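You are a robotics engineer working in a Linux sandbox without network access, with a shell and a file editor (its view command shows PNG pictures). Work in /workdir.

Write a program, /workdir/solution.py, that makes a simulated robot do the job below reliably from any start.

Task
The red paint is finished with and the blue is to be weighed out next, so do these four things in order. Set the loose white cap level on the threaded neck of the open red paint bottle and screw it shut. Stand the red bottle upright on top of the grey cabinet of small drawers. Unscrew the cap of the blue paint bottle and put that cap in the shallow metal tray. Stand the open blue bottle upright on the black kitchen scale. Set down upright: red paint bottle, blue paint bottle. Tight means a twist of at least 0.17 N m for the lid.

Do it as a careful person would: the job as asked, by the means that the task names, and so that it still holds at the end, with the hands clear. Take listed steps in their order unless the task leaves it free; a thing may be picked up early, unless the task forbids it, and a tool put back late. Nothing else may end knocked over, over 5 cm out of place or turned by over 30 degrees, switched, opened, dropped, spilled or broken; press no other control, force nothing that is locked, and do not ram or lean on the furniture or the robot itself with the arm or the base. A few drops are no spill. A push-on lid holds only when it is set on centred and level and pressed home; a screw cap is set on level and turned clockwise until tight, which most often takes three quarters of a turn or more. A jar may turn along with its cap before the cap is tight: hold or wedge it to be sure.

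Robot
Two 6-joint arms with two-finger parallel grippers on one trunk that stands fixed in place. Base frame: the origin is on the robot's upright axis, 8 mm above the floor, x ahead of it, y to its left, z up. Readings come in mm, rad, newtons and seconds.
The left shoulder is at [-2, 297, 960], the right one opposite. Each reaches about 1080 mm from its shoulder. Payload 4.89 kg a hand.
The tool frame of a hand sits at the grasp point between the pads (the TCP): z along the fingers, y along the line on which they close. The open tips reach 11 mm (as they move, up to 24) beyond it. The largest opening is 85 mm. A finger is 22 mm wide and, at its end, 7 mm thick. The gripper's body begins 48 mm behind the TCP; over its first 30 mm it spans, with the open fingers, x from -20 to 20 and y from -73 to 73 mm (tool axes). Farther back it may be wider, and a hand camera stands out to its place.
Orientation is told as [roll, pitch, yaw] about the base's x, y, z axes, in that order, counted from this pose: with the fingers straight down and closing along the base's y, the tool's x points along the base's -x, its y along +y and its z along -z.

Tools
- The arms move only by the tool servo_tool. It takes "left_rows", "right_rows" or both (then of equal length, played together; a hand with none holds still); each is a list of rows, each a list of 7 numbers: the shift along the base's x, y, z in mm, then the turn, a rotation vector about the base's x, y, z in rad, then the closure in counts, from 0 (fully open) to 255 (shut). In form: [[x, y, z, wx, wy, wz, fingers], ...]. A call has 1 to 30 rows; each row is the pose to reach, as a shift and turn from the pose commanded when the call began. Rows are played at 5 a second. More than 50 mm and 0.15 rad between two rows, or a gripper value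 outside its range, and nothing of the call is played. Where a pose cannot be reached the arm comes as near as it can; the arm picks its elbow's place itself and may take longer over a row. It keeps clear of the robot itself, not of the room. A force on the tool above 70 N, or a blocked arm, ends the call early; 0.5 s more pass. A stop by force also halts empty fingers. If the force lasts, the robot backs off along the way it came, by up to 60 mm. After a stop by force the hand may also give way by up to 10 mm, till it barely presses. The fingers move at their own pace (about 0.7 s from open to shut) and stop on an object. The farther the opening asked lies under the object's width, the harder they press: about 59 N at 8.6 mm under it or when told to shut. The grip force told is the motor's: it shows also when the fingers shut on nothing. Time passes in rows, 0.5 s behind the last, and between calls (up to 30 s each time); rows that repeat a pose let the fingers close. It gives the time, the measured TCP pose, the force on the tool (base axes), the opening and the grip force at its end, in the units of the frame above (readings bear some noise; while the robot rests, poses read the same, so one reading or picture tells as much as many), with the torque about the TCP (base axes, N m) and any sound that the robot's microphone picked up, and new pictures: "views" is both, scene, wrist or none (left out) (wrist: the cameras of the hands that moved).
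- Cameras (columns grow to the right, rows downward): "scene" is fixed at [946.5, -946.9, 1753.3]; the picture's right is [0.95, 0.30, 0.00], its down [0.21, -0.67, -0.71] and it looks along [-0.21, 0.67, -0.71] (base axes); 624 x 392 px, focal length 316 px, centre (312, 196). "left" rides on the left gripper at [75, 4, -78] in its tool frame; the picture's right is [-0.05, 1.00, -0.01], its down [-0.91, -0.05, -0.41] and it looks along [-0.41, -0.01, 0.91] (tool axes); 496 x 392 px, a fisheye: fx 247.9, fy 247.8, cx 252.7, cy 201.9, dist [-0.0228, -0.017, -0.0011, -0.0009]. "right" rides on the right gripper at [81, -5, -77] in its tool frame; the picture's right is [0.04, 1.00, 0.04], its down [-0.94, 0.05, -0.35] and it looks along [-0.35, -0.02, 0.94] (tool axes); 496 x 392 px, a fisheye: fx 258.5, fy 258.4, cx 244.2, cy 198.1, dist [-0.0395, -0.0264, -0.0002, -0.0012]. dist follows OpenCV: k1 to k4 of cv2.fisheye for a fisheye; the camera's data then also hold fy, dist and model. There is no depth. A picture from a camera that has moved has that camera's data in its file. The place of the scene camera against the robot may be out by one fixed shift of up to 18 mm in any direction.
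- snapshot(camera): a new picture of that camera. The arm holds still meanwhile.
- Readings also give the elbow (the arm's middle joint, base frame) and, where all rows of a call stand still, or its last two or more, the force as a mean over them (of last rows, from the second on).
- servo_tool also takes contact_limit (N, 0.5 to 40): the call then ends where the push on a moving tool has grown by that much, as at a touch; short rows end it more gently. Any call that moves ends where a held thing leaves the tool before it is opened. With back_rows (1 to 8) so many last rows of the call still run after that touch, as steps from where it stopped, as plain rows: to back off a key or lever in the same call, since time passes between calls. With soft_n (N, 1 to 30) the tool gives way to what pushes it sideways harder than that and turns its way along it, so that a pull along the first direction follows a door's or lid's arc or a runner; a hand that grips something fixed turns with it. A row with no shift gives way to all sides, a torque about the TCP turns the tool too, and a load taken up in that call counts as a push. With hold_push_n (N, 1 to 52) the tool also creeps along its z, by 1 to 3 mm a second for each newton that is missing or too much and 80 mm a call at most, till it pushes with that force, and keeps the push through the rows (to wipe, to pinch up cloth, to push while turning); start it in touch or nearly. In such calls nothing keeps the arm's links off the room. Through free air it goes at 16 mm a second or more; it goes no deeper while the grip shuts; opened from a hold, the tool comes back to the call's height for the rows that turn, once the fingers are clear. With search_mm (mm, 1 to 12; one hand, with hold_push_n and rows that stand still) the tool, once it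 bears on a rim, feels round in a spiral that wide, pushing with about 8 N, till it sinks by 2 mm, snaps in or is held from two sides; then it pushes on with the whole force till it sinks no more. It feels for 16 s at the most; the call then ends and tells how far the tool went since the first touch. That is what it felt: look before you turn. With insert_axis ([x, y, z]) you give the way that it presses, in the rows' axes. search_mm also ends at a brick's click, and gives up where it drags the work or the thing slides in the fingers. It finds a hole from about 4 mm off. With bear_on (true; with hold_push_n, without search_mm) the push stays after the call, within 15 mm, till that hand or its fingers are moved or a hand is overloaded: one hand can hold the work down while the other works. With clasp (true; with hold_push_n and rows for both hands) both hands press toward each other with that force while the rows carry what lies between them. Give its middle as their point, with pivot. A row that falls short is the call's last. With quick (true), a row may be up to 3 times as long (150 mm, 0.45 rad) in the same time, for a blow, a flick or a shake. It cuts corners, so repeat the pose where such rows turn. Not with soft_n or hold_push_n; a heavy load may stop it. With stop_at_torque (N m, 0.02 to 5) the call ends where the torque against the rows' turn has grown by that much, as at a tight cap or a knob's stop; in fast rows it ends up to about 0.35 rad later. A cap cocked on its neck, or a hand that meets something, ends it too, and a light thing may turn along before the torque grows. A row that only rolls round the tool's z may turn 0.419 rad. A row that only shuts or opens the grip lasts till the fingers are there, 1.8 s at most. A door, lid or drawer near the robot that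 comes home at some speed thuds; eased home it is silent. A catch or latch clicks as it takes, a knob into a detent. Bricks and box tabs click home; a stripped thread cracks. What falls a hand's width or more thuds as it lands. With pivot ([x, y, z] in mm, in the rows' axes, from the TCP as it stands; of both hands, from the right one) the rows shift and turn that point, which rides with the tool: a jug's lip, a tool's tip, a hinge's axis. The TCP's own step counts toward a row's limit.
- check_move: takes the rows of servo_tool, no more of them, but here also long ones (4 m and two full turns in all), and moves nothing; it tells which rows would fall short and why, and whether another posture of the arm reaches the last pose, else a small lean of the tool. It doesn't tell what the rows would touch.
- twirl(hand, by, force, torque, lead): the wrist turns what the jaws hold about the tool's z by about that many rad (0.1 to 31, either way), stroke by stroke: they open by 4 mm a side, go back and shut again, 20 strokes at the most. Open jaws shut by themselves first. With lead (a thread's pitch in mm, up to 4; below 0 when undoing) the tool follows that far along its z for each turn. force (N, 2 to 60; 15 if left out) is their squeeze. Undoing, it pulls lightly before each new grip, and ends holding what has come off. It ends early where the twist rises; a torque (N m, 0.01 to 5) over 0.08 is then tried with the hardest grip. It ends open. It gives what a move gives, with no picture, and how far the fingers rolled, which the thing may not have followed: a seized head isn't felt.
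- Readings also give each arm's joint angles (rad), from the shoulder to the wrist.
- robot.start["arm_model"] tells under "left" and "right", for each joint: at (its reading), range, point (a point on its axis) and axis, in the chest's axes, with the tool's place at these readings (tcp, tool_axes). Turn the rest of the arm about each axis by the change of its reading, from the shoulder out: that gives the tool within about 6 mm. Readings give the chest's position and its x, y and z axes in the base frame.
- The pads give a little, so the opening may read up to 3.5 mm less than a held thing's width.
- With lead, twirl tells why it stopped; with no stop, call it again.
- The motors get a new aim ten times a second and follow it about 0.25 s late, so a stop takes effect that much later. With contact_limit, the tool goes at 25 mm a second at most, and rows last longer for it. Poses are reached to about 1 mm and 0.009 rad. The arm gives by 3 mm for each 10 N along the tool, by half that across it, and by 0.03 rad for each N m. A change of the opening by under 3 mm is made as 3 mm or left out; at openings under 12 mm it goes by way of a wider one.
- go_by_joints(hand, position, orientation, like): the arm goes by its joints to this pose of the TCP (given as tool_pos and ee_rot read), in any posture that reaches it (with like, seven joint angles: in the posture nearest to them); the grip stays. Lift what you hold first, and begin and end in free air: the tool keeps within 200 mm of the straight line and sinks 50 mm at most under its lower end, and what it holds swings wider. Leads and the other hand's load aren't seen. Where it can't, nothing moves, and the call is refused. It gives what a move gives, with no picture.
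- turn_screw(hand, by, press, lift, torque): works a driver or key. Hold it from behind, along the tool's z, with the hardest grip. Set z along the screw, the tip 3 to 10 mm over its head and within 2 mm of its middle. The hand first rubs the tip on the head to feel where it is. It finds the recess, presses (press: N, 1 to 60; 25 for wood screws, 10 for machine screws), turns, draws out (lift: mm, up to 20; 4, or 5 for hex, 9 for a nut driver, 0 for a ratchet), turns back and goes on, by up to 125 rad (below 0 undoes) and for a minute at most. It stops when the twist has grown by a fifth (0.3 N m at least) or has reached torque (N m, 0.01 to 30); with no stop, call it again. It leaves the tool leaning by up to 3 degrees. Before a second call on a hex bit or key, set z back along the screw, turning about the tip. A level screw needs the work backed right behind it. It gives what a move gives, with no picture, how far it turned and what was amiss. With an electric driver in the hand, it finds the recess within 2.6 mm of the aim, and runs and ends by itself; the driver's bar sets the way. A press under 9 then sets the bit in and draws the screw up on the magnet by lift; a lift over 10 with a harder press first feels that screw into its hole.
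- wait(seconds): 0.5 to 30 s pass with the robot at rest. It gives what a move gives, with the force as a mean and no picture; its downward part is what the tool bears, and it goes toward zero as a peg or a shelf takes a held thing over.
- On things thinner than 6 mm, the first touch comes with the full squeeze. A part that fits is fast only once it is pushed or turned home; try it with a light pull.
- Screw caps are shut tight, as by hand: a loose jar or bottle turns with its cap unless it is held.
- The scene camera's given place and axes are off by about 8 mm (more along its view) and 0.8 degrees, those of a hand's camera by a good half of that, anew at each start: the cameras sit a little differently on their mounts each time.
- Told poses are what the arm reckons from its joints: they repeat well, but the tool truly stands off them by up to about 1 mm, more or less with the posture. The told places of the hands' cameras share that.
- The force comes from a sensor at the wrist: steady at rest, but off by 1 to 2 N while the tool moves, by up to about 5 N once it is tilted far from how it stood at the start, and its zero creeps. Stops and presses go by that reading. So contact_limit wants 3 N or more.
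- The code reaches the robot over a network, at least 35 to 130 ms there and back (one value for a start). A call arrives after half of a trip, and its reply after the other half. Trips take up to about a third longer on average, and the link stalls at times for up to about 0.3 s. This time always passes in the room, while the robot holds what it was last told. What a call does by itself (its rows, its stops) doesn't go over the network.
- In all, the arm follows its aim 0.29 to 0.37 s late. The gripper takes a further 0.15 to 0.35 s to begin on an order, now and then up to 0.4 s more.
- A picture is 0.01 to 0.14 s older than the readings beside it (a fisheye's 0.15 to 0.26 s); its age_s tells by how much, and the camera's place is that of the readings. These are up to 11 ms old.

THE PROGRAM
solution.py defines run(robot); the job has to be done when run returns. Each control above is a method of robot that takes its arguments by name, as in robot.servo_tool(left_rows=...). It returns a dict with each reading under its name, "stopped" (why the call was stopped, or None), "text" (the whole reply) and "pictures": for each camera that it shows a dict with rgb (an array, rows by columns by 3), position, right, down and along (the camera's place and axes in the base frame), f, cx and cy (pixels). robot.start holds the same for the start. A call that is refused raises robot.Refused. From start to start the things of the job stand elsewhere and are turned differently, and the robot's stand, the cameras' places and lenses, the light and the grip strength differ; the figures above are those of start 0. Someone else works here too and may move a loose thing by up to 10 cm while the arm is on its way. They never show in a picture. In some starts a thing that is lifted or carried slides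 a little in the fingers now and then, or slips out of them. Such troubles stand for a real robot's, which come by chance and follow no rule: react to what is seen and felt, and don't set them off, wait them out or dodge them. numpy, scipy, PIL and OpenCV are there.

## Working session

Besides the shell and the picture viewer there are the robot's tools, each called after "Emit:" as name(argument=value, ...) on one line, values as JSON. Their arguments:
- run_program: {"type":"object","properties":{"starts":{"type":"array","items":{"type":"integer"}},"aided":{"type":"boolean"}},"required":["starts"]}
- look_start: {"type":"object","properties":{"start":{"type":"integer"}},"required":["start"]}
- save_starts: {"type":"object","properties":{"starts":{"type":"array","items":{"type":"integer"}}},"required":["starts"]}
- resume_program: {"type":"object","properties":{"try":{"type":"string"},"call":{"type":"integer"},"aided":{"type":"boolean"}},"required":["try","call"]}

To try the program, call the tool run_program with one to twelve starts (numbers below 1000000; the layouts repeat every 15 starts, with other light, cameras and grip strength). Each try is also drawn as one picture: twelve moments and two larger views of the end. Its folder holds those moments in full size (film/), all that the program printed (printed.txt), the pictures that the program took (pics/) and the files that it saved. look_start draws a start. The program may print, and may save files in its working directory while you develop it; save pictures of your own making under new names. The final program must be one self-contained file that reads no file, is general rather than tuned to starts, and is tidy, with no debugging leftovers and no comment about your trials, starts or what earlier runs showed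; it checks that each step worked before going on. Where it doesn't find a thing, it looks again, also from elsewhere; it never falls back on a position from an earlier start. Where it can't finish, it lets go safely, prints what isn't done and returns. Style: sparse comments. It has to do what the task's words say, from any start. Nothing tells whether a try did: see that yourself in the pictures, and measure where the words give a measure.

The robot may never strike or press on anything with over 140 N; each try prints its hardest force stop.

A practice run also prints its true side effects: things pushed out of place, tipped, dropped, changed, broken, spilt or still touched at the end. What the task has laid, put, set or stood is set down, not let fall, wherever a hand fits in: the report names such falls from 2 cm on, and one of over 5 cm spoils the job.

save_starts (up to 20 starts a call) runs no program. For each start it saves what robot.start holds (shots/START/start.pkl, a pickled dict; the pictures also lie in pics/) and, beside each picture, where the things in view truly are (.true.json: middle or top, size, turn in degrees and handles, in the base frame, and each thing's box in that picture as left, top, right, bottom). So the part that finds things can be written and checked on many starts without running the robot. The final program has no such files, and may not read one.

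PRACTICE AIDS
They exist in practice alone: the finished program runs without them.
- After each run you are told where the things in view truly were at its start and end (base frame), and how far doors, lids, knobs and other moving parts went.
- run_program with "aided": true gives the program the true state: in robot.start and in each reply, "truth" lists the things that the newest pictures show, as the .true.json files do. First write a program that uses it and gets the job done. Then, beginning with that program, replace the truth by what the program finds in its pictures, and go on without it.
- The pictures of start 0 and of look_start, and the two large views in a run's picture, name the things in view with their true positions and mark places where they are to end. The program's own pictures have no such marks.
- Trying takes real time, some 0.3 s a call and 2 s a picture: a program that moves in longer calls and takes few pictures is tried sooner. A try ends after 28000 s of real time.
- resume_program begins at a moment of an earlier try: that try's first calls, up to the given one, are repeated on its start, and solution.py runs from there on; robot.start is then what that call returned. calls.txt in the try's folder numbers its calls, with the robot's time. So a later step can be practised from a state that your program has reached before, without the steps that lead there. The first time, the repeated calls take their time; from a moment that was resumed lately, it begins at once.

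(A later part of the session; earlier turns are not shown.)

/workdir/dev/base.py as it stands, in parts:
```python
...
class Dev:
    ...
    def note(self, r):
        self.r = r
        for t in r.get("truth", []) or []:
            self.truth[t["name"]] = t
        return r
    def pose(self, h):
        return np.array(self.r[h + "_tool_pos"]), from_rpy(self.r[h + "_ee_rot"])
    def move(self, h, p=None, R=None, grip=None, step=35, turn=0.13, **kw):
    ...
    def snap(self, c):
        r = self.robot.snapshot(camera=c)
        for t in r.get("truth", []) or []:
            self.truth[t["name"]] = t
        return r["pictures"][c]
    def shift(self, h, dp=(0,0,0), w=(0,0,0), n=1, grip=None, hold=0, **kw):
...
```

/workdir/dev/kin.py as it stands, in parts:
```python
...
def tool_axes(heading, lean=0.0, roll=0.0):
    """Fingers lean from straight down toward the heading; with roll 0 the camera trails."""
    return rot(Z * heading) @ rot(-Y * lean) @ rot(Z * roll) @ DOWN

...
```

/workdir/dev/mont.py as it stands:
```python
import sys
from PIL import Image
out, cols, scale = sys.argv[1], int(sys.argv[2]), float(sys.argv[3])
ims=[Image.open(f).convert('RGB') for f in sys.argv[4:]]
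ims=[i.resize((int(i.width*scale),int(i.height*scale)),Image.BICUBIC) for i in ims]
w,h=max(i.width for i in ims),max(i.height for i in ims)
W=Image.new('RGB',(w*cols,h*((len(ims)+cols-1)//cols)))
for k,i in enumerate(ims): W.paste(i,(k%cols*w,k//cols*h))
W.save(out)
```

```bash
cd /workdir; grep -v -E "^(left_|right_|chest|time)" runs/005_start0/printed.txt | cut -c1-260; cat runs/005_start0/calls.txt | tail -3
```

```text
open 60.0 [459.6, 25.3, 904.7] [0.003, 0.0, -1.239] F [-0.4, 0.5, 0.1] M [-0.06, -0.08, -0.02] LM [-0.26, -0.3, 0.12] w 31.7 0.2 
   TRUTH [('red', [459.0, 25.0, 842.0], -4.0, 0), ('lid', [459.0, 25.0, 887.0], -72.0, 0)]
back 62.6 [460.2, 23.5, 902.2] [-0.002, -0.002, -2.451] F [-0.3, 0.2, -0.2] M [-0.02, -0.06, -0.02] LM [-0.27, -0.3, 0.12] w 31.7 0.0 
   TRUTH [('red', [459.0, 25.0, 842.0], -4.0, 0), ('lid', [459.0, 25.0, 887.0], -72.0, 0)]
shut 64.1 [459.9, 24.0, 902.4] [-0.005, -0.002, -2.449] F [-1.8, 2.8, 0.7] M [-0.02, 0.02, -0.02] LM [-0.2, -0.26, 0.09] w 23.7 58.5 
   TRUTH [('red', [459.0, 25.0, 842.0], -4.0, 0), ('lid', [459.0, 24.0, 887.0], -72.0, 0)]
turn 65.0 [460.5, 23.4, 902.5] [-0.01, -0.002, -2.456] F [-2.7, 4.3, 0.2] M [0.03, 0.03, 0.0] LM [-0.11, -0.2, 0.06] w 23.7 58.8 
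   TRUTH [('red', [460.0, 24.0, 842.0], -4.0, 0), ('lid', [460.0, 24.0, 887.0], -73.0, 0)]
turn 65.8 [460.1, 23.4, 902.5] [-0.009, 0.0, -2.458] F [-2.1, 3.9, 0.3] M [0.01, -0.03, 0.0] LM [-0.15, -0.24, 0.06] w 23.7 58.5 
   TRUTH [('red', [459.0, 24.0, 842.0], -4.0, 0), ('lid', [459.0, 24.0, 887.0], -73.0, 0)]
turn 66.7 [460.1, 23.4, 902.5] [-0.009, 0.0, -2.458] F [-2.0, 3.7, 0.3] M [0.03, 0.01, 0.0] LM [-0.14, -0.23, 0.05] w 23.7 58.6 
   TRUTH [('red', [459.0, 24.0, 842.0], -4.0, 0), ('lid', [459.0, 24.0, 887.0], -73.0, 0)]
turn 67.5 [460.1, 23.4, 902.5] [-0.009, 0.0, -2.458] F [-2.0, 4.0, 0.2] M [-0.01, 0.0, 0.0] LM [-0.15, -0.24, 0.06] w 23.7 58.6 
   TRUTH [('red', [459.0, 24.0, 842.0], -4.0, 0), ('lid', [459.0, 24.0, 887.0], -73.0, 0)]
turn 68.4 [460.1, 23.4, 902.5] [-0.009, 0.0, -2.458] F [-2.1, 4.0, 0.2] M [-0.02, -0.01, 0.01] LM [-0.16, -0.26, 0.06] w 23.7 59.2 
   TRUTH [('red', [459.0, 24.0, 842.0], -4.0, 0), ('lid', [459.0, 24.0, 887.0], -73.0, 0)]
turn 69.3 [460.1, 23.4, 902.5] [-0.009, 0.0, -2.458] F [-2.0, 4.0, 0.1] M [-0.01, 0.01, 0.01] LM [-0.16, -0.24, 0.06] w 23.7 58.7 
   TRUTH [('red', [459.0, 24.0, 842.0], -4.0, 0), ('lid', [459.0, 24.0, 887.0], -73.0, 0)]
turn 70.1 [460.1, 23.4, 902.5] [-0.009, 0.0, -2.458] F [-2.0, 3.6, 0.3] M [0.04, 0.0, 0.0] LM [-0.13, -0.23, 0.07] w 23.7 58.6 
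   TRUTH [('red', [459.0, 24.0, 842.0], -4.0, 0), ('lid', [459.0, 24.0, 887.0], -73.0, 0)]
turn 71.0 [460.1, 23.4, 902.5] [-0.009, 0.0, -2.458] F [-2.1, 3.6, 0.3] M [0.02, -0.01, -0.01] LM [-0.15, -0.24, 0.08] w 23.7 58.8 
   TRUTH [('red', [459.0, 24.0, 842.0], -4.0, 0), ('lid', [459.0, 24.0, 887.0], -73.0, 0)]
turn 71.8 [460.1, 23.4, 902.5] [-0.009, 0.0, -2.458] F [-2.1, 3.9, 0.3] M [0.0, 0.0, 0.01] LM [-0.14, -0.22, 0.03] w 23.7 58.9 
   TRUTH [('red', [459.0, 24.0, 842.0], -4.0, 0), ('lid', [459.0, 24.0, 887.0], -73.0, 0)]
turn 72.7 [460.1, 23.4, 902.5] [-0.009, 0.0, -2.458] F [-2.0, 3.7, 0.2] M [0.03, 0.01, 0.0] LM [-0.18, -0.27, 0.06] w 23.7 58.8 
   TRUTH [('red', [459.0, 24.0, 842.0], -4.0, 0), ('lid', [459.0, 24.0, 887.0], -73.0, 0)]
turn 73.6 [460.1, 23.4, 902.5] [-0.009, 0.0, -2.458] F [-2.2, 3.6, 0.5] M [0.01, -0.01, 0.01] LM [-0.17, -0.25, 0.05] w 23.7 59.0 
   TRUTH [('red', [459.0, 24.0, 842.0], -4.0, 0), ('lid', [459.0, 24.0, 887.0], -73.0, 0)]
turn 74.4 [460.1, 23.4, 902.5] [-0.009, 0.0, -2.458] F [-2.1, 3.5, 0.2] M [0.04, -0.02, 0.01] LM [-0.17, -0.24, 0.04] w 23.7 58.8 
   TRUTH [('red', [459.0, 24.0, 842.0], -4.0, 0), ('lid', [459.0, 24.0, 887.0], -73.0, 0)]
turn 75.3 [460.1, 23.4, 902.5] [-0.009, 0.0, -2.458] F [-2.2, 3.7, 0.3] M [0.01, -0.01, 0.0] LM [-0.17, -0.25, 0.05] w 23.7 59.1 
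   TRUTH [('red', [459.0, 24.0, 842.0], -4.0, 0), ('lid', [459.0, 24.0, 887.0], -73.0, 0)]
turn 76.1 [460.1, 23.4, 902.5] [-0.009, 0.0, -2.458] F [-2.1, 3.6, 0.2] M [0.03, -0.01, 0.0] LM [-0.15, -0.23, 0.06] w 23.7 58.8 
   TRUTH [('red', [459.0, 24.0, 842.0], -4.0, 0), ('lid', [459.0, 24.0, 887.0], -73.0, 0)]
right hand out of reach, approached as far as the arm can: row 1 (row 1: joint 6 at its end (1 is at the shoulder); short by 0.0 mm and 0.087 rad)
right joints allow a turn about the tool's z of: [0.0, -6.109]
wait 77.2 [460.1, 23.4, 902.5] [-0.009, 0.0, -2.458] F [-2.2, 3.5, 0.4] M [0.03, -0.02, 0.01] LM [-0.15, -0.24, 0.07] w 23.7 58.5 
   TRUTH [('red', [459.0, 24.0, 842.0], -4.0, 0), ('lid', [459.0, 24.0, 887.0], -73.0, 0)]
open 78.5 [461.4, 22.9, 902.4] [-0.009, -0.001, -2.458] F [-0.4, 0.1, 0.2] M [0.02, -0.05, -0.02] LM [-0.26, -0.29, 0.11] w 32.5 0.1 
   TRUTH [('red', [459.0, 25.0, 842.0], -4.0, 0), ('lid', [459.0, 25.0, 887.0], -73.0, 0)]
   TRUTH [('red', [459.0, 25.0, 842.0], -4.0, 0), ('lid', [459.0, 25.0, 887.0], -73.0, 0)]
back 82.4 [461.0, 23.1, 902.2] [0.003, 0.003, -0.504] F [-0.2, 0.6, 0.0] M [-0.08, -0.06, -0.03] LM [-0.26, -0.29, 0.11] w 32.5 0.1 
   TRUTH [('red', [459.0, 25.0, 842.0], -4.0, 0), ('lid', [459.0, 25.0, 887.0], -73.0, 0)]
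shut 83.7 [461.2, 23.3, 902.5] [0.005, 0.003, -0.504] F [0.9, 2.4, 0.4] M [0.02, -0.1, -0.02] LM [-0.21, -0.37, 0.11] w 23.7 59.1 
   TRUTH [('red', [458.0, 25.0, 842.0], -4.0, 0), ('lid', [458.0, 24.0, 887.0], -73.0, 0)]
unturn 84.9 [461.5, 23.4, 902.6] [0.009, 0.003, -0.407] F [0.6, 2.1, -0.2] M [0.04, -0.06, -0.04] LM [-0.14, -0.34, 0.13] w 23.7 58.5 
   TRUTH [('red', [459.0, 25.0, 842.0], -3.0, 0), ('lid', [459.0, 24.0, 887.0], -67.0, 1)]
unturn 86.3 [461.2, 23.2, 902.7] [0.012, 0.0, -0.304] F [2.4, 3.8, -0.1] M [-0.01, -0.01, -0.04] LM [-0.03, -0.47, 0.17] w 23.7 58.4 
   TRUTH [('red', [458.0, 24.0, 842.0], -3.0, 1), ('lid', [458.0, 24.0, 887.0], -61.0, 1)]
unturn 87.5 [461.1, 23.4, 902.7] [0.009, -0.004, -0.208] F [2.2, 3.7, -0.3] M [0.14, 0.06, -0.04] LM [-0.13, -0.52, 0.17] w 23.7 58.9 
   TRUTH [('red', [458.0, 24.0, 842.0], -4.0, 1), ('lid', [458.0, 24.0, 887.0], -56.0, 1)]
unturn 88.8 [461.5, 23.3, 902.8] [0.01, -0.002, -0.108] F [0.9, 4.0, -0.2] M [0.06, -0.01, -0.04] LM [-0.06, -0.42, 0.13] w 23.7 58.8 
   TRUTH [('red', [459.0, 24.0, 842.0], -3.0, 1), ('lid', [458.0, 24.0, 887.0], -50.0, 1)]
twirl 97.7 [458.1, 25.3, 909.7] [-0.003, 0.004, -3.068] F [0.2, 0.0, -0.5] M [0.02, 0.02, -0.01] LM [-0.29, -0.32, 0.12] w 23.7 58.3 it has come off its thread and is still held
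   TRUTH [('red', [459.0, 25.0, 842.0], -3.0, 0), ('lid', [459.0, 25.0, 894.0], 140.0, 0)]
fingers rolled: -3.316
strokes: 2
stopped: it has come off its thread and is still held
   TRUTH [('red', [459.0, 25.0, 842.0], -3.0, 0), ('lid', [459.0, 25.0, 894.0], 140.0, 0)]
66 88.8 s servo_tool
67 97.7 s twirl
68 97.7 s snapshot
```

```bash
cd /workdir; cat > dev/e4.py <<'EOF'

def cnt(w): return float(np.clip(255 * (1 - w / 85.3), 0, 255))
def lids(d):
    return [(t["name"][:3], t["centre"], t["yaw"], t["tilt"]) for t in d.r["truth"] if "red paint" in t["name"] or t["name"] == "lid" and t["centre"][0] < 600]
def sh(d, tag):
    r = d.r
    print(tag, r["right_tool_pos"], r["right_ee_rot"][2], "F", r["right_ft_force"], "M", r["right_moment"][2], "LM", r["left_moment"][2], "w", r["right_grip_width"], (r["stopped"] or "")[:100], lids(d))
def run(robot):
    d = Dev(robot)
    d.grip["left"] = 255
    d.shift("right", grip=cnt(32)); sh(d, "open")
    d.shift("right", w=[0, 0, 3.6], n=10); sh(d, "back")
    d.shift("right", grip=255); sh(d, "shut")
    for i in range(14):
        r = d.shift("right", w=[0, 0, -0.25], n=3, hold=2, hold_push_n=6, stop_at_torque=0.4); sh(d, "turn")
        if r["stopped"] or r["right_moment"][2] > 0.3: break
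    print([l for l in r["text"].split("\n") if not l.startswith(("left_", "right_", "chest"))])
    d.note(robot.wait(seconds=0.5)); sh(d, "wait")
    d.shift("right", grip=cnt(32)); sh(d, "open")
    d.shift("right", grip=255); sh(d, "shut")
    for i in range(6):
        r = d.shift("right", [0, 0, 0.02], w=[0, 0, 0.03], n=1, hold=2); sh(d, "unturn")
    r = d.note(robot.twirl(hand="right", by=6, force=30, lead=4, torque=0.3)); sh(d, "twirl")
    print([l for l in r["text"].split("\n") if not l.startswith(("left_", "right_", "chest"))])
    r = d.note(robot.twirl(hand="right", by=-12, force=30, lead=-4, torque=1.0)); sh(d, "twirl")
    print([l for l in r["text"].split("\n") if not l.startswith(("left_", "right_", "chest"))])
EOF
cat dev/kin.py dev/base.py dev/e4.py > solution.py
```

```text
(no output)
```

Emit:
resume_program(try="004_start0", call=40, aided=true)

```text
start 0: the program ran to its end; ended at 119 s after 19 calls; force stops 0; side effects: red paint is still touched; red paint/cap is still touched; picture: runs/006_start0/film.png
truly, at the start (base frame, mm): red paint bottle middle [566.0, 84.0, 841.0], turned -4.0 degrees; small parts cabinet top top [756.0, 82.0, 1092.0], turned -45.0 degrees; blue paint bottle middle [616.0, -92.0, 841.0], turned -23.0 degrees; scrap tray middle [1093.0, -483.0, 803.0], turned -165.0 degrees; kitchen scale pan top [883.0, -303.0, 810.0], turned 38.0 degrees; top left small parts cabinet drawer middle [650.0, 181.0, 1040.0], slid to 0.0 (shut 0.0, open 125.0); top second small parts cabinet drawer middle [718.0, 113.0, 1040.0], slid to 0.0 (shut 0.0, open 125.0)
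truly, at the end (base frame, mm): red paint bottle middle [459.0, 25.0, 842.0], turned -5.0 degrees; small parts cabinet top top [756.0, 82.0, 1092.0], turned -45.0 degrees; blue paint bottle middle [616.0, -92.0, 841.0], turned -23.0 degrees; scrap tray middle [1093.0, -483.0, 803.0], turned -165.0 degrees; kitchen scale pan top [883.0, -303.0, 810.0], turned 38.0 degrees; lid middle [459.0, 25.0, 894.0], turned 162.0 degrees; lid middle [616.0, -92.0, 886.0], turned -23.0 degrees; rubble stone middle [624.0, 142.0, 810.0], turned 54.0 degrees; rubble stone middle [645.0, 174.0, 810.0], turned 124.0 degrees; rubble stone middle [700.0, 61.0, 810.0], turned 60.0 degrees; rubble stone middle [683.0, 117.0, 810.0], turned 172.0 degrees; bottom left small parts cabinet drawer middle [650.0, 181.0, 821.0], slid to 0.0 (shut 0.0, open 125.0); third left small parts cabinet drawer middle [650.0, 181.0, 894.0], slid to 0.0 (shut 0.0, open 125.0); second left small parts cabinet drawer middle [650.0, 181.0, 967.0], slid to -0.0 (shut 0.0, open 125.0); bottom second small parts cabinet drawer middle [718.0, 113.0, 821.0], slid to 0.0 (shut 0.0, open 125.0); rubble stone middle [662.0, 208.0, 810.0], turned -166.0 degrees
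truly, parts that move: top left small parts cabinet drawer slides from 0 (shut) to 125 (open) mm: 0 at the start, 0 to 0 on the way, 0 at the end; top second small parts cabinet drawer slides from 0 (shut) to 125 (open) mm: 0 at the start, 0 to 0 on the way, 0 at the end; bottom left small parts cabinet drawer slides from 0 (shut) to 125 (open) mm: 0 at the start, 0 to 0 on the way, 0 at the end; third left small parts cabinet drawer slides from 0 (shut) to 125 (open) mm: 0 at the start, 0 to 0 on the way, 0 at the end; second left small parts cabinet drawer slides from 0 (shut) to 125 (open) mm: -0 at the start, -0 to -0 on the way, -0 at the end; bottom second small parts cabinet drawer slides from 0 (shut) to 125 (open) mm: 0 at the start, 0 to 0 on the way, 0 at the end; third second small parts cabinet drawer slides from 0 (shut) to 125 (open) mm: 0 at the start, 0 to 0 on the way, 0 at the end
6] 1.167 F [0.4, 0.5, 0.3] M -0.14 LM 0.2 w 23.1 stopped in row 5 (right hand): the torque grew by the amount asked; the commanded pose is now the me [('red', [458.0, 25.0, 842.0], -5.0, 0), ('lid', [458.0, 25.0, 886.0], -137.0, 0)]
['time: 72.1', "right joints allow a turn about the tool's z of: [3.491, -2.443]", 'stopped in row 5 (right hand): the torque grew by the amount asked; the commanded pose is now the measured one']
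wait [459.6, 25.0, 901.6] 1.169 F [0.4, 0.5, 0.0] M -0.18 LM 0.24 w 23.1  [('red', [459.0, 25.0, 842.0], -5.0, 0), ('lid', [459.0, 25.0, 886.0], -137.0, 0)]
open [459.6, 25.0, 901.6] 1.169 F [0.0, 0.2, 0.1] M -0.02 LM 0.06 w 32.0  [('red', [459.0, 25.0, 842.0], -5.0, 0), ('lid', [459.0, 25.0, 886.0], -138.0, 0)]
shut [459.7, 25.0, 901.7] 1.169 F [0.1, 0.1, 0.0] M -0.03 LM 0.05 w 23.1  [('red', [459.0, 25.0, 842.0], -5.0, 0), ('lid', [459.0, 25.0, 886.0], -138.0, 0)]
unturn [459.7, 25.0, 901.7] 1.19 F [0.1, 0.2, -0.1] M -0.33 LM 0.38 w 23.1  [('red', [459.0, 25.0, 842.0], -4.0, 0), ('lid', [459.0, 25.0, 886.0], -136.0, 0)]
unturn [459.7, 25.1, 901.7] 1.218 F [0.0, 0.2, 0.1] M -0.32 LM 0.38 w 23.1  [('red', [459.0, 25.0, 842.0], -4.0, 0), ('lid', [459.0, 25.0, 886.0], -135.0, 0)]
unturn [459.8, 25.1, 901.7] 1.255 F [-0.4, 0.2, 0.0] M -0.33 LM 0.4 w 23.1  [('red', [459.0, 25.0, 842.0], -4.0, 0), ('lid', [459.0, 25.0, 886.0], -133.0, 0)]
unturn [459.8, 25.1, 901.7] 1.281 F [-0.2, 0.5, 0.3] M -0.32 LM 0.4 w 23.1  [('red', [459.0, 25.0, 842.0], -4.0, 0), ('lid', [459.0, 25.0, 886.0], -131.0, 0)]
unturn [459.8, 25.1, 901.8] 1.309 F [-0.1, 0.5, 0.2] M -0.29 LM 0.36 w 23.1  [('red', [459.0, 25.0, 842.0], -4.0, 0), ('lid', [459.0, 25.0, 886.0], -130.0, 0)]
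unturn [459.8, 25.1, 901.8] 1.342 F [0.1, 0.4, 0.0] M -0.29 LM 0.35 w 23.1  [('red', [459.0, 25.0, 842.0], -4.0, 0), ('lid', [459.0, 25.0, 886.0], -128.0, 0)]
twirl [459.6, 25.1, 901.8] 1.161 F [-0.1, 0.1, 0.4] M -0.01 LM 0.07 w 35.1 the twist at the wrist rose to the torque asked for [('red', [459.0, 25.0, 842.0], -5.0, 0), ('lid', [459.0, 25.0, 886.0], -138.0, 0)]
['time: 96.2', 'fingers rolled: 0.017', 'strokes: 2', 'stopped: the twist at the wrist rose to the torque asked for']
twirl [459.8, 25.2, 910.2] -3.028 F [0.3, 0.0, -0.5] M -0.03 LM 0.02 w 23.1 it has come off its thread and is still held [('red', [459.0, 25.0, 842.0], -5.0, 0), ('lid', [459.0, 25.0, 894.0], 162.0, 1)]
['time: 118.9', 'fingers rolled: -5.236', 'strokes: 3', 'stopped: it has come off its thread and is still held']
```

```bash
cd /workdir; head -14 runs/006_start0/printed.txt | cut -c1-360
```

```text
open [459.6, 25.3, 904.7] -1.239 F [-0.1, 0.4, 0.0] M -0.03 LM 0.11 w 31.7  [('red', [459.0, 25.0, 842.0], -4.0, 0), ('lid', [459.0, 25.0, 887.0], -72.0, 0)]
back [460.0, 24.5, 902.2] 2.363 F [-0.1, -0.1, -0.1] M 0.0 LM 0.12 w 31.7  [('red', [459.0, 25.0, 842.0], -4.0, 0), ('lid', [459.0, 25.0, 887.0], -72.0, 0)]
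shut [459.8, 24.6, 902.3] 2.361 F [0.6, 0.7, 0.5] M -0.01 LM 0.06 w 23.1  [('red', [459.0, 25.0, 842.0], -4.0, 0), ('lid', [458.0, 25.0, 887.0], -72.0, 0)]
turn [460.0, 24.8, 902.1] 2.112 F [-0.7, -0.2, 7.2] M 0.01 LM 0.09 w 23.1  [('red', [459.0, 25.0, 842.0], -4.0, 0), ('lid', [459.0, 25.0, 887.0], -87.0, 0)]
turn [459.9, 24.8, 901.9] 1.862 F [-1.0, -0.5, 7.3] M 0.01 LM 0.07 w 23.1  [('red', [459.0, 25.0, 842.0], -4.0, 0), ('lid', [459.0, 25.0, 886.0], -101.0, 0)]
turn [459.8, 24.8, 901.8] 1.613 F [-1.3, -0.9, 7.5] M 0.09 LM 0.03 w 23.1  [('red', [459.0, 25.0, 842.0], -4.0, 0), ('lid', [459.0, 25.0, 886.0], -115.0, 0)]
turn [459.7, 24.7, 901.7] 1.372 F [-0.7, -0.5, 4.8] M 0.26 LM -0.18 w 23.1  [('red', [459.0, 25.0, 842.0], -4.0, 0), ('lid', [459.0, 25.0, 886.0], -129.0, 0)]
STOP stopped in row 5 (right hand): the torque grew by the amount asked; the commanded pose is now the measured one
turn [459.5, 24.9, 901.6] 1.167 F [0.4, 0.5, 0.3] M -0.14 LM 0.2 w 23.1 stopped in row 5 (right hand): the torque grew by the amount asked; the commanded pose is now the me [('red', [458.0, 25.0, 842.0], -5.0, 0), ('lid', [458.0, 25.0, 886.0], -137.0, 0)]
['time: 72.1', "right joints allow a turn about the tool's z of: [3.491, -2.443]", 'stopped in row 5 (right hand): the torque grew by the amount asked; the commanded pose is now the measured one']
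wait [459.6, 25.0, 901.6] 1.169 F [0.4, 0.5, 0.0] M -0.18 LM 0.24 w 23.1  [('red', [459.0, 25.0, 842.0], -5.0, 0), ('lid', [459.0, 25.0, 886.0], -137.0, 0)]
open [459.6, 25.0, 901.6] 1.169 F [0.0, 0.2, 0.1] M -0.02 LM 0.06 w 32.0  [('red', [459.0, 25.0, 842.0], -5.0, 0), ('lid', [459.0, 25.0, 886.0], -138.0, 0)]
shut [459.7, 25.0, 901.7] 1.169 F [0.1, 0.1, 0.0] M -0.03 LM 0.05 w 23.1  [('red', [459.0, 25.0, 842.0], -5.0, 0), ('lid', [459.0, 25.0, 886.0], -138.0, 0)]
unturn [459.7, 25.0, 901.7] 1.19 F [0.1, 0.2, -0.1] M -0.33 LM 0.38 w 23.1  [('red', [459.0, 25.0, 842.0], -4.0, 0), ('lid', [459.0, 25.0, 886.0], -136.0, 0)]
```

```bash
cd /workdir
sed -n 26,33p runs/004_start0/calls.txt | tr '\n' ';'
cat > dev/e5.py <<'EOF'

def cnt(w): return float(np.clip(255 * (1 - w / 85.3), 0, 255))
def lids(d):
    return [(t["name"][:3], t["centre"], t["tilt"]) for t in d.r["truth"] if "red paint" in t["name"] or t["name"] == "lid" and t["centre"][0] < 600]
def sh(d, tag):
    r = d.r
    print(tag, r["time"], r["right_tool_pos"], "F", r["right_ft_force"], "w", r["right_grip_width"], (r["stopped"] or "")[:60], lids(d))
def run(robot):
    d = Dev(robot)
    d.grip["left"] = 255; d.grip["right"] = cnt(14)
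    d.shift("right")
    c = np.array([459.8, 24.8, 922]); R = tool_axes(2.356)
    for off in [(0.7, 0.7), (1.4, 1.4), (-1.4, 1.4), (-2.1, -2.1), (2.8, -2.8), (0, 6)]:
        d.move("right", c + [*off, 0], R)
        d.move("right", c + [*off, 0], R)
        d.shift("right", [0, 0, -22], n=11, contact_limit=4); sh(d, f"off {off}")
        if d.pose("right")[0][2] > 910:
            r = d.shift("right", n=3, hold_push_n=8, search_mm=7); sh(d, "   search")
            print("   ", [l for l in r["text"].split("\n") if not l.startswith(("left_", "right", "chest", "time"))])
        d.shift("right", [0, 0, 922 - d.pose("right")[0][2]], n=3); sh(d, "   up")
    d.move("right", c + [0, 0, 20], R)
    d.move("right", [560, -75, 960], tool_axes(0.785)); d.snap("left")
    d.move("right", [560, -75, 940], tool_axes(2.356)); d.snap("left")
EOF
cat dev/kin.py dev/base.py dev/e5.py > solution.py
```

```text
26 43.2 s check_move;27 43.3 s check_move;28 43.4 s check_move;29 46.6 s servo_tool;30 47.9 s servo_tool;31 48.0 s snapshot;32 50.6 s servo_tool;33 50.6 s snapshot;
```

Emit:
resume_program(try="004_start0", call=30, aided=true)

```text
start 0: the program ran to its end; ended at 117 s after 34 calls; force stops 0; side effects: red paint is still touched; red paint/cap is still touched; picture: runs/007_start0/film.png
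truly, at the start (base frame, mm): red paint bottle middle [566.0, 84.0, 841.0], turned -4.0 degrees; small parts cabinet top top [756.0, 82.0, 1092.0], turned -45.0 degrees; blue paint bottle middle [616.0, -92.0, 841.0], turned -23.0 degrees; scrap tray middle [1093.0, -483.0, 803.0], turned -165.0 degrees; kitchen scale pan top [883.0, -303.0, 810.0], turned 38.0 degrees; top left small parts cabinet drawer middle [650.0, 181.0, 1040.0], slid to 0.0 (shut 0.0, open 125.0); top second small parts cabinet drawer middle [718.0, 113.0, 1040.0], slid to 0.0 (shut 0.0, open 125.0)
truly, at the end (base frame, mm): red paint bottle middle [459.0, 26.0, 842.0], turned -3.0 degrees; small parts cabinet top top [756.0, 82.0, 1092.0], turned -45.0 degrees; blue paint bottle middle [616.0, -92.0, 841.0], turned -23.0 degrees; scrap tray middle [1093.0, -483.0, 803.0], turned -165.0 degrees; kitchen scale pan top [883.0, -303.0, 810.0], turned 38.0 degrees; lid middle [558.0, -75.0, 921.0], turned 133.0 degrees; lid middle [616.0, -92.0, 886.0], turned -23.0 degrees; rubble stone middle [624.0, 142.0, 810.0], turned 54.0 degrees; rubble stone middle [700.0, 61.0, 810.0], turned 60.0 degrees; rubble stone middle [645.0, 174.0, 810.0], turned 124.0 degrees; rubble stone middle [683.0, 117.0, 810.0], turned 172.0 degrees; bottom left small parts cabinet drawer middle [650.0, 181.0, 821.0], slid to 0.0 (shut 0.0, open 125.0); second second small parts cabinet drawer middle [718.0, 113.0, 967.0], slid to 0.0 (shut 0.0, open 125.0); third second small parts cabinet drawer middle [718.0, 113.0, 894.0], slid to 0.0 (shut 0.0, open 125.0); third left small parts cabinet drawer middle [650.0, 181.0, 894.0], slid to 0.0 (shut 0.0, open 125.0); model rebar middle [652.0, 166.0, 952.0], turned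 45.0 degrees
truly, parts that move: top left small parts cabinet drawer slides from 0 (shut) to 125 (open) mm: 0 at the start, 0 to 0 on the way, 0 at the end; top second small parts cabinet drawer slides from 0 (shut) to 125 (open) mm: 0 at the start, 0 to 0 on the way, 0 at the end; third second small parts cabinet drawer slides from 0 (shut) to 125 (open) mm: 0 at the start, 0 to 0 on the way, 0 at the end; bottom left small parts cabinet drawer slides from 0 (shut) to 125 (open) mm: 0 at the start, 0 to 0 on the way, 0 at the end; bottom second small parts cabinet drawer slides from 0 (shut) to 125 (open) mm: 0 at the start, 0 to 0 on the way, 0 at the end; third left small parts cabinet drawer slides from 0 (shut) to 125 (open) mm: 0 at the start, 0 to 0 on the way, 0 at the end; second left small parts cabinet drawer slides from 0 (shut) to 125 (open) mm: -0 at the start, -0 to -0 on the way, -0 at the end; second second small parts cabinet drawer slides from 0 (shut) to 125 (open) mm: 0 at the start, 0 to 0 on the way, 0 at the end
, 1.0, 0.9] w 23.1 stopped in row 3 (right hand): it sank and bears again, or i [('red', [459.0, 25.0, 842.0], 1), ('lid', [459.0, 25.0, 889.0], 1)]
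    ['the right tool went since the first touch: [1.8, 1.2, -9.4]', 'stopped in row 3 (right hand): it sank and bears again, or is held from two sides; the commanded pose is now the measured one']
   up 81.5 [461.0, 23.8, 922.2] F [0.1, 0.0, -0.5] w 23.1  [('red', [459.0, 26.0, 842.0], 1), ('lid', [459.0, 25.0, 904.0], 1)]
STOP stopped in row 5 (right hand): the force on the tool changed by as much as was asked; the commanded pose now lies on the row's line, as far along as the tool got
off (2.8, -2.8) 84.8 [462.9, 21.8, 916.5] F [0.0, 0.1, 0.2] w 23.1 stopped in row 5 (right hand): the force on the tool changed [('red', [459.0, 26.0, 842.0], 1), ('lid', [461.0, 22.0, 899.0], 0)]
STOP stopped in row 3 (right hand): it sank and bears again, or is held from two sides; the commanded pose is now the measured one
   search 92.3 [460.5, 25.4, 906.6] F [-0.3, 0.1, 0.8] w 23.1 stopped in row 3 (right hand): it sank and bears again, or i [('red', [459.0, 26.0, 842.0], 0), ('lid', [459.0, 26.0, 889.0], 0)]
    ['the right tool went since the first touch: [-2.2, 3.4, -9.7]', 'stopped in row 3 (right hand): it sank and bears again, or is held from two sides; the commanded pose is now the measured one']
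   up 93.6 [460.6, 25.4, 922.3] F [0.0, -0.1, -0.3] w 23.1  [('red', [459.0, 26.0, 842.0], 0), ('lid', [459.0, 26.0, 904.0], 0)]
STOP stopped in row 5 (right hand): the force on the tool changed by as much as was asked; the commanded pose now lies on the row's line, as far along as the tool got
off (0, 6) 96.9 [459.2, 30.1, 916.5] F [-0.1, 0.2, 0.9] w 23.1 stopped in row 5 (right hand): the force on the tool changed [('red', [459.0, 26.0, 842.0], 0), ('lid', [458.0, 31.0, 899.0], 0)]
STOP stopped in row 3 (right hand): it sank and bears again, or is held from two sides; the commanded pose is now the measured one
   search 108.0 [459.3, 25.6, 907.0] F [1.0, 0.3, 0.6] w 23.1 stopped in row 3 (right hand): it sank and bears again, or i [('red', [459.0, 26.0, 842.0], 1), ('lid', [458.0, 26.0, 889.0], 1)]
    ['the right tool went since the first touch: [-0.2, -4.4, -9.4]', 'stopped in row 3 (right hand): it sank and bears again, or is held from two sides; the commanded pose is now the measured one']
   up 109.2 [459.1, 25.8, 921.9] F [-0.3, 0.1, -0.6] w 23.1  [('red', [459.0, 26.0, 842.0], 1), ('lid', [458.0, 26.0, 904.0], 1)]
```

```bash
cd /workdir; grep -v STOP runs/007_start0/printed.txt | cut -c1-330; python3 dev/mont.py tmp/m.png 2 1.6 $(ls runs/007_start0/pics/*left.png | tail -2)
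```

```text
off (0.7, 0.7) 53.5 [460.4, 25.7, 906.8] F [-0.4, 0.1, 0.2] w 23.1 stopped in row 10 (right hand): the force on the tool change [('red', [459.0, 25.0, 842.0], 1), ('lid', [459.0, 26.0, 889.0], 1)]
   up 54.7 [460.0, 25.7, 922.2] F [-0.2, 0.4, -0.5] w 23.1  [('red', [459.0, 26.0, 842.0], 1), ('lid', [459.0, 26.0, 905.0], 0)]
off (1.4, 1.4) 59.0 [461.1, 25.5, 906.9] F [-0.3, -0.1, 0.7] w 23.1 stopped in row 10 (right hand): the force on the tool change [('red', [459.0, 26.0, 842.0], 0), ('lid', [460.0, 26.0, 889.0], 0)]
   up 60.2 [461.6, 26.2, 922.0] F [0.1, 0.5, -0.6] w 23.1  [('red', [459.0, 26.0, 842.0], 0), ('lid', [460.0, 27.0, 904.0], 0)]
off (-1.4, 1.4) 63.6 [458.0, 25.9, 916.3] F [0.0, 0.6, 0.5] w 23.1 stopped in row 5 (right hand): the force on the tool changed [('red', [459.0, 26.0, 842.0], 0), ('lid', [457.0, 26.0, 899.0], 1)]
   search 69.8 [460.1, 24.7, 906.9] F [0.3, 0.6, 0.8] w 23.1 stopped in row 3 (right hand): it sank and bears again, or i [('red', [459.0, 26.0, 842.0], 0), ('lid', [459.0, 25.0, 889.0], 1)]
    ['the right tool went since the first touch: [1.7, -1.6, -9.5]', 'stopped in row 3 (right hand): it sank and bears again, or is held from two sides; the commanded pose is now the measured one']
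   up 71.1 [459.9, 24.8, 922.1] F [-0.2, 0.3, -0.5] w 23.1  [('red', [459.0, 26.0, 842.0], 0), ('lid', [459.0, 25.0, 904.0], 1)]
off (-2.1, -2.1) 74.4 [458.8, 22.3, 916.6] F [-0.1, 0.4, 0.8] w 23.1 stopped in row 5 (right hand): the force on the tool changed [('red', [459.0, 26.0, 842.0], 0), ('lid', [457.0, 23.0, 899.0], 0)]
   search 80.3 [461.1, 24.0, 906.9] F [-0.1, 1.0, 0.9] w 23.1 stopped in row 3 (right hand): it sank and bears again, or i [('red', [459.0, 25.0, 842.0], 1), ('lid', [459.0, 25.0, 889.0], 1)]
    ['the right tool went since the first touch: [1.8, 1.2, -9.4]', 'stopped in row 3 (right hand): it sank and bears again, or is held from two sides; the commanded pose is now the measured one']
   up 81.5 [461.0, 23.8, 922.2] F [0.1, 0.0, -0.5] w 23.1  [('red', [459.0, 26.0, 842.0], 1), ('lid', [459.0, 25.0, 904.0], 1)]
off (2.8, -2.8) 84.8 [462.9, 21.8, 916.5] F [0.0, 0.1, 0.2] w 23.1 stopped in row 5 (right hand): the force on the tool changed [('red', [459.0, 26.0, 842.0], 1), ('lid', [461.0, 22.0, 899.0], 0)]
   search 92.3 [460.5, 25.4, 906.6] F [-0.3, 0.1, 0.8] w 23.1 stopped in row 3 (right hand): it sank and bears again, or i [('red', [459.0, 26.0, 842.0], 0), ('lid', [459.0, 26.0, 889.0], 0)]
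    ['the right tool went since the first touch: [-2.2, 3.4, -9.7]', 'stopped in row 3 (right hand): it sank and bears again, or is held from two sides; the commanded pose is now the measured one']
   up 93.6 [460.6, 25.4, 922.3] F [0.0, -0.1, -0.3] w 23.1  [('red', [459.0, 26.0, 842.0], 0), ('lid', [459.0, 26.0, 904.0], 0)]
off (0, 6) 96.9 [459.2, 30.1, 916.5] F [-0.1, 0.2, 0.9] w 23.1 stopped in row 5 (right hand): the force on the tool changed [('red', [459.0, 26.0, 842.0], 0), ('lid', [458.0, 31.0, 899.0], 0)]
   search 108.0 [459.3, 25.6, 907.0] F [1.0, 0.3, 0.6] w 23.1 stopped in row 3 (right hand): it sank and bears again, or i [('red', [459.0, 26.0, 842.0], 1), ('lid', [458.0, 26.0, 889.0], 1)]
    ['the right tool went since the first touch: [-0.2, -4.4, -9.4]', 'stopped in row 3 (right hand): it sank and bears again, or is held from two sides; the commanded pose is now the measured one']
   up 109.2 [459.1, 25.8, 921.9] F [-0.3, 0.1, -0.6] w 23.1  [('red', [459.0, 26.0, 842.0], 1), ('lid', [458.0, 26.0, 904.0], 1)]
```

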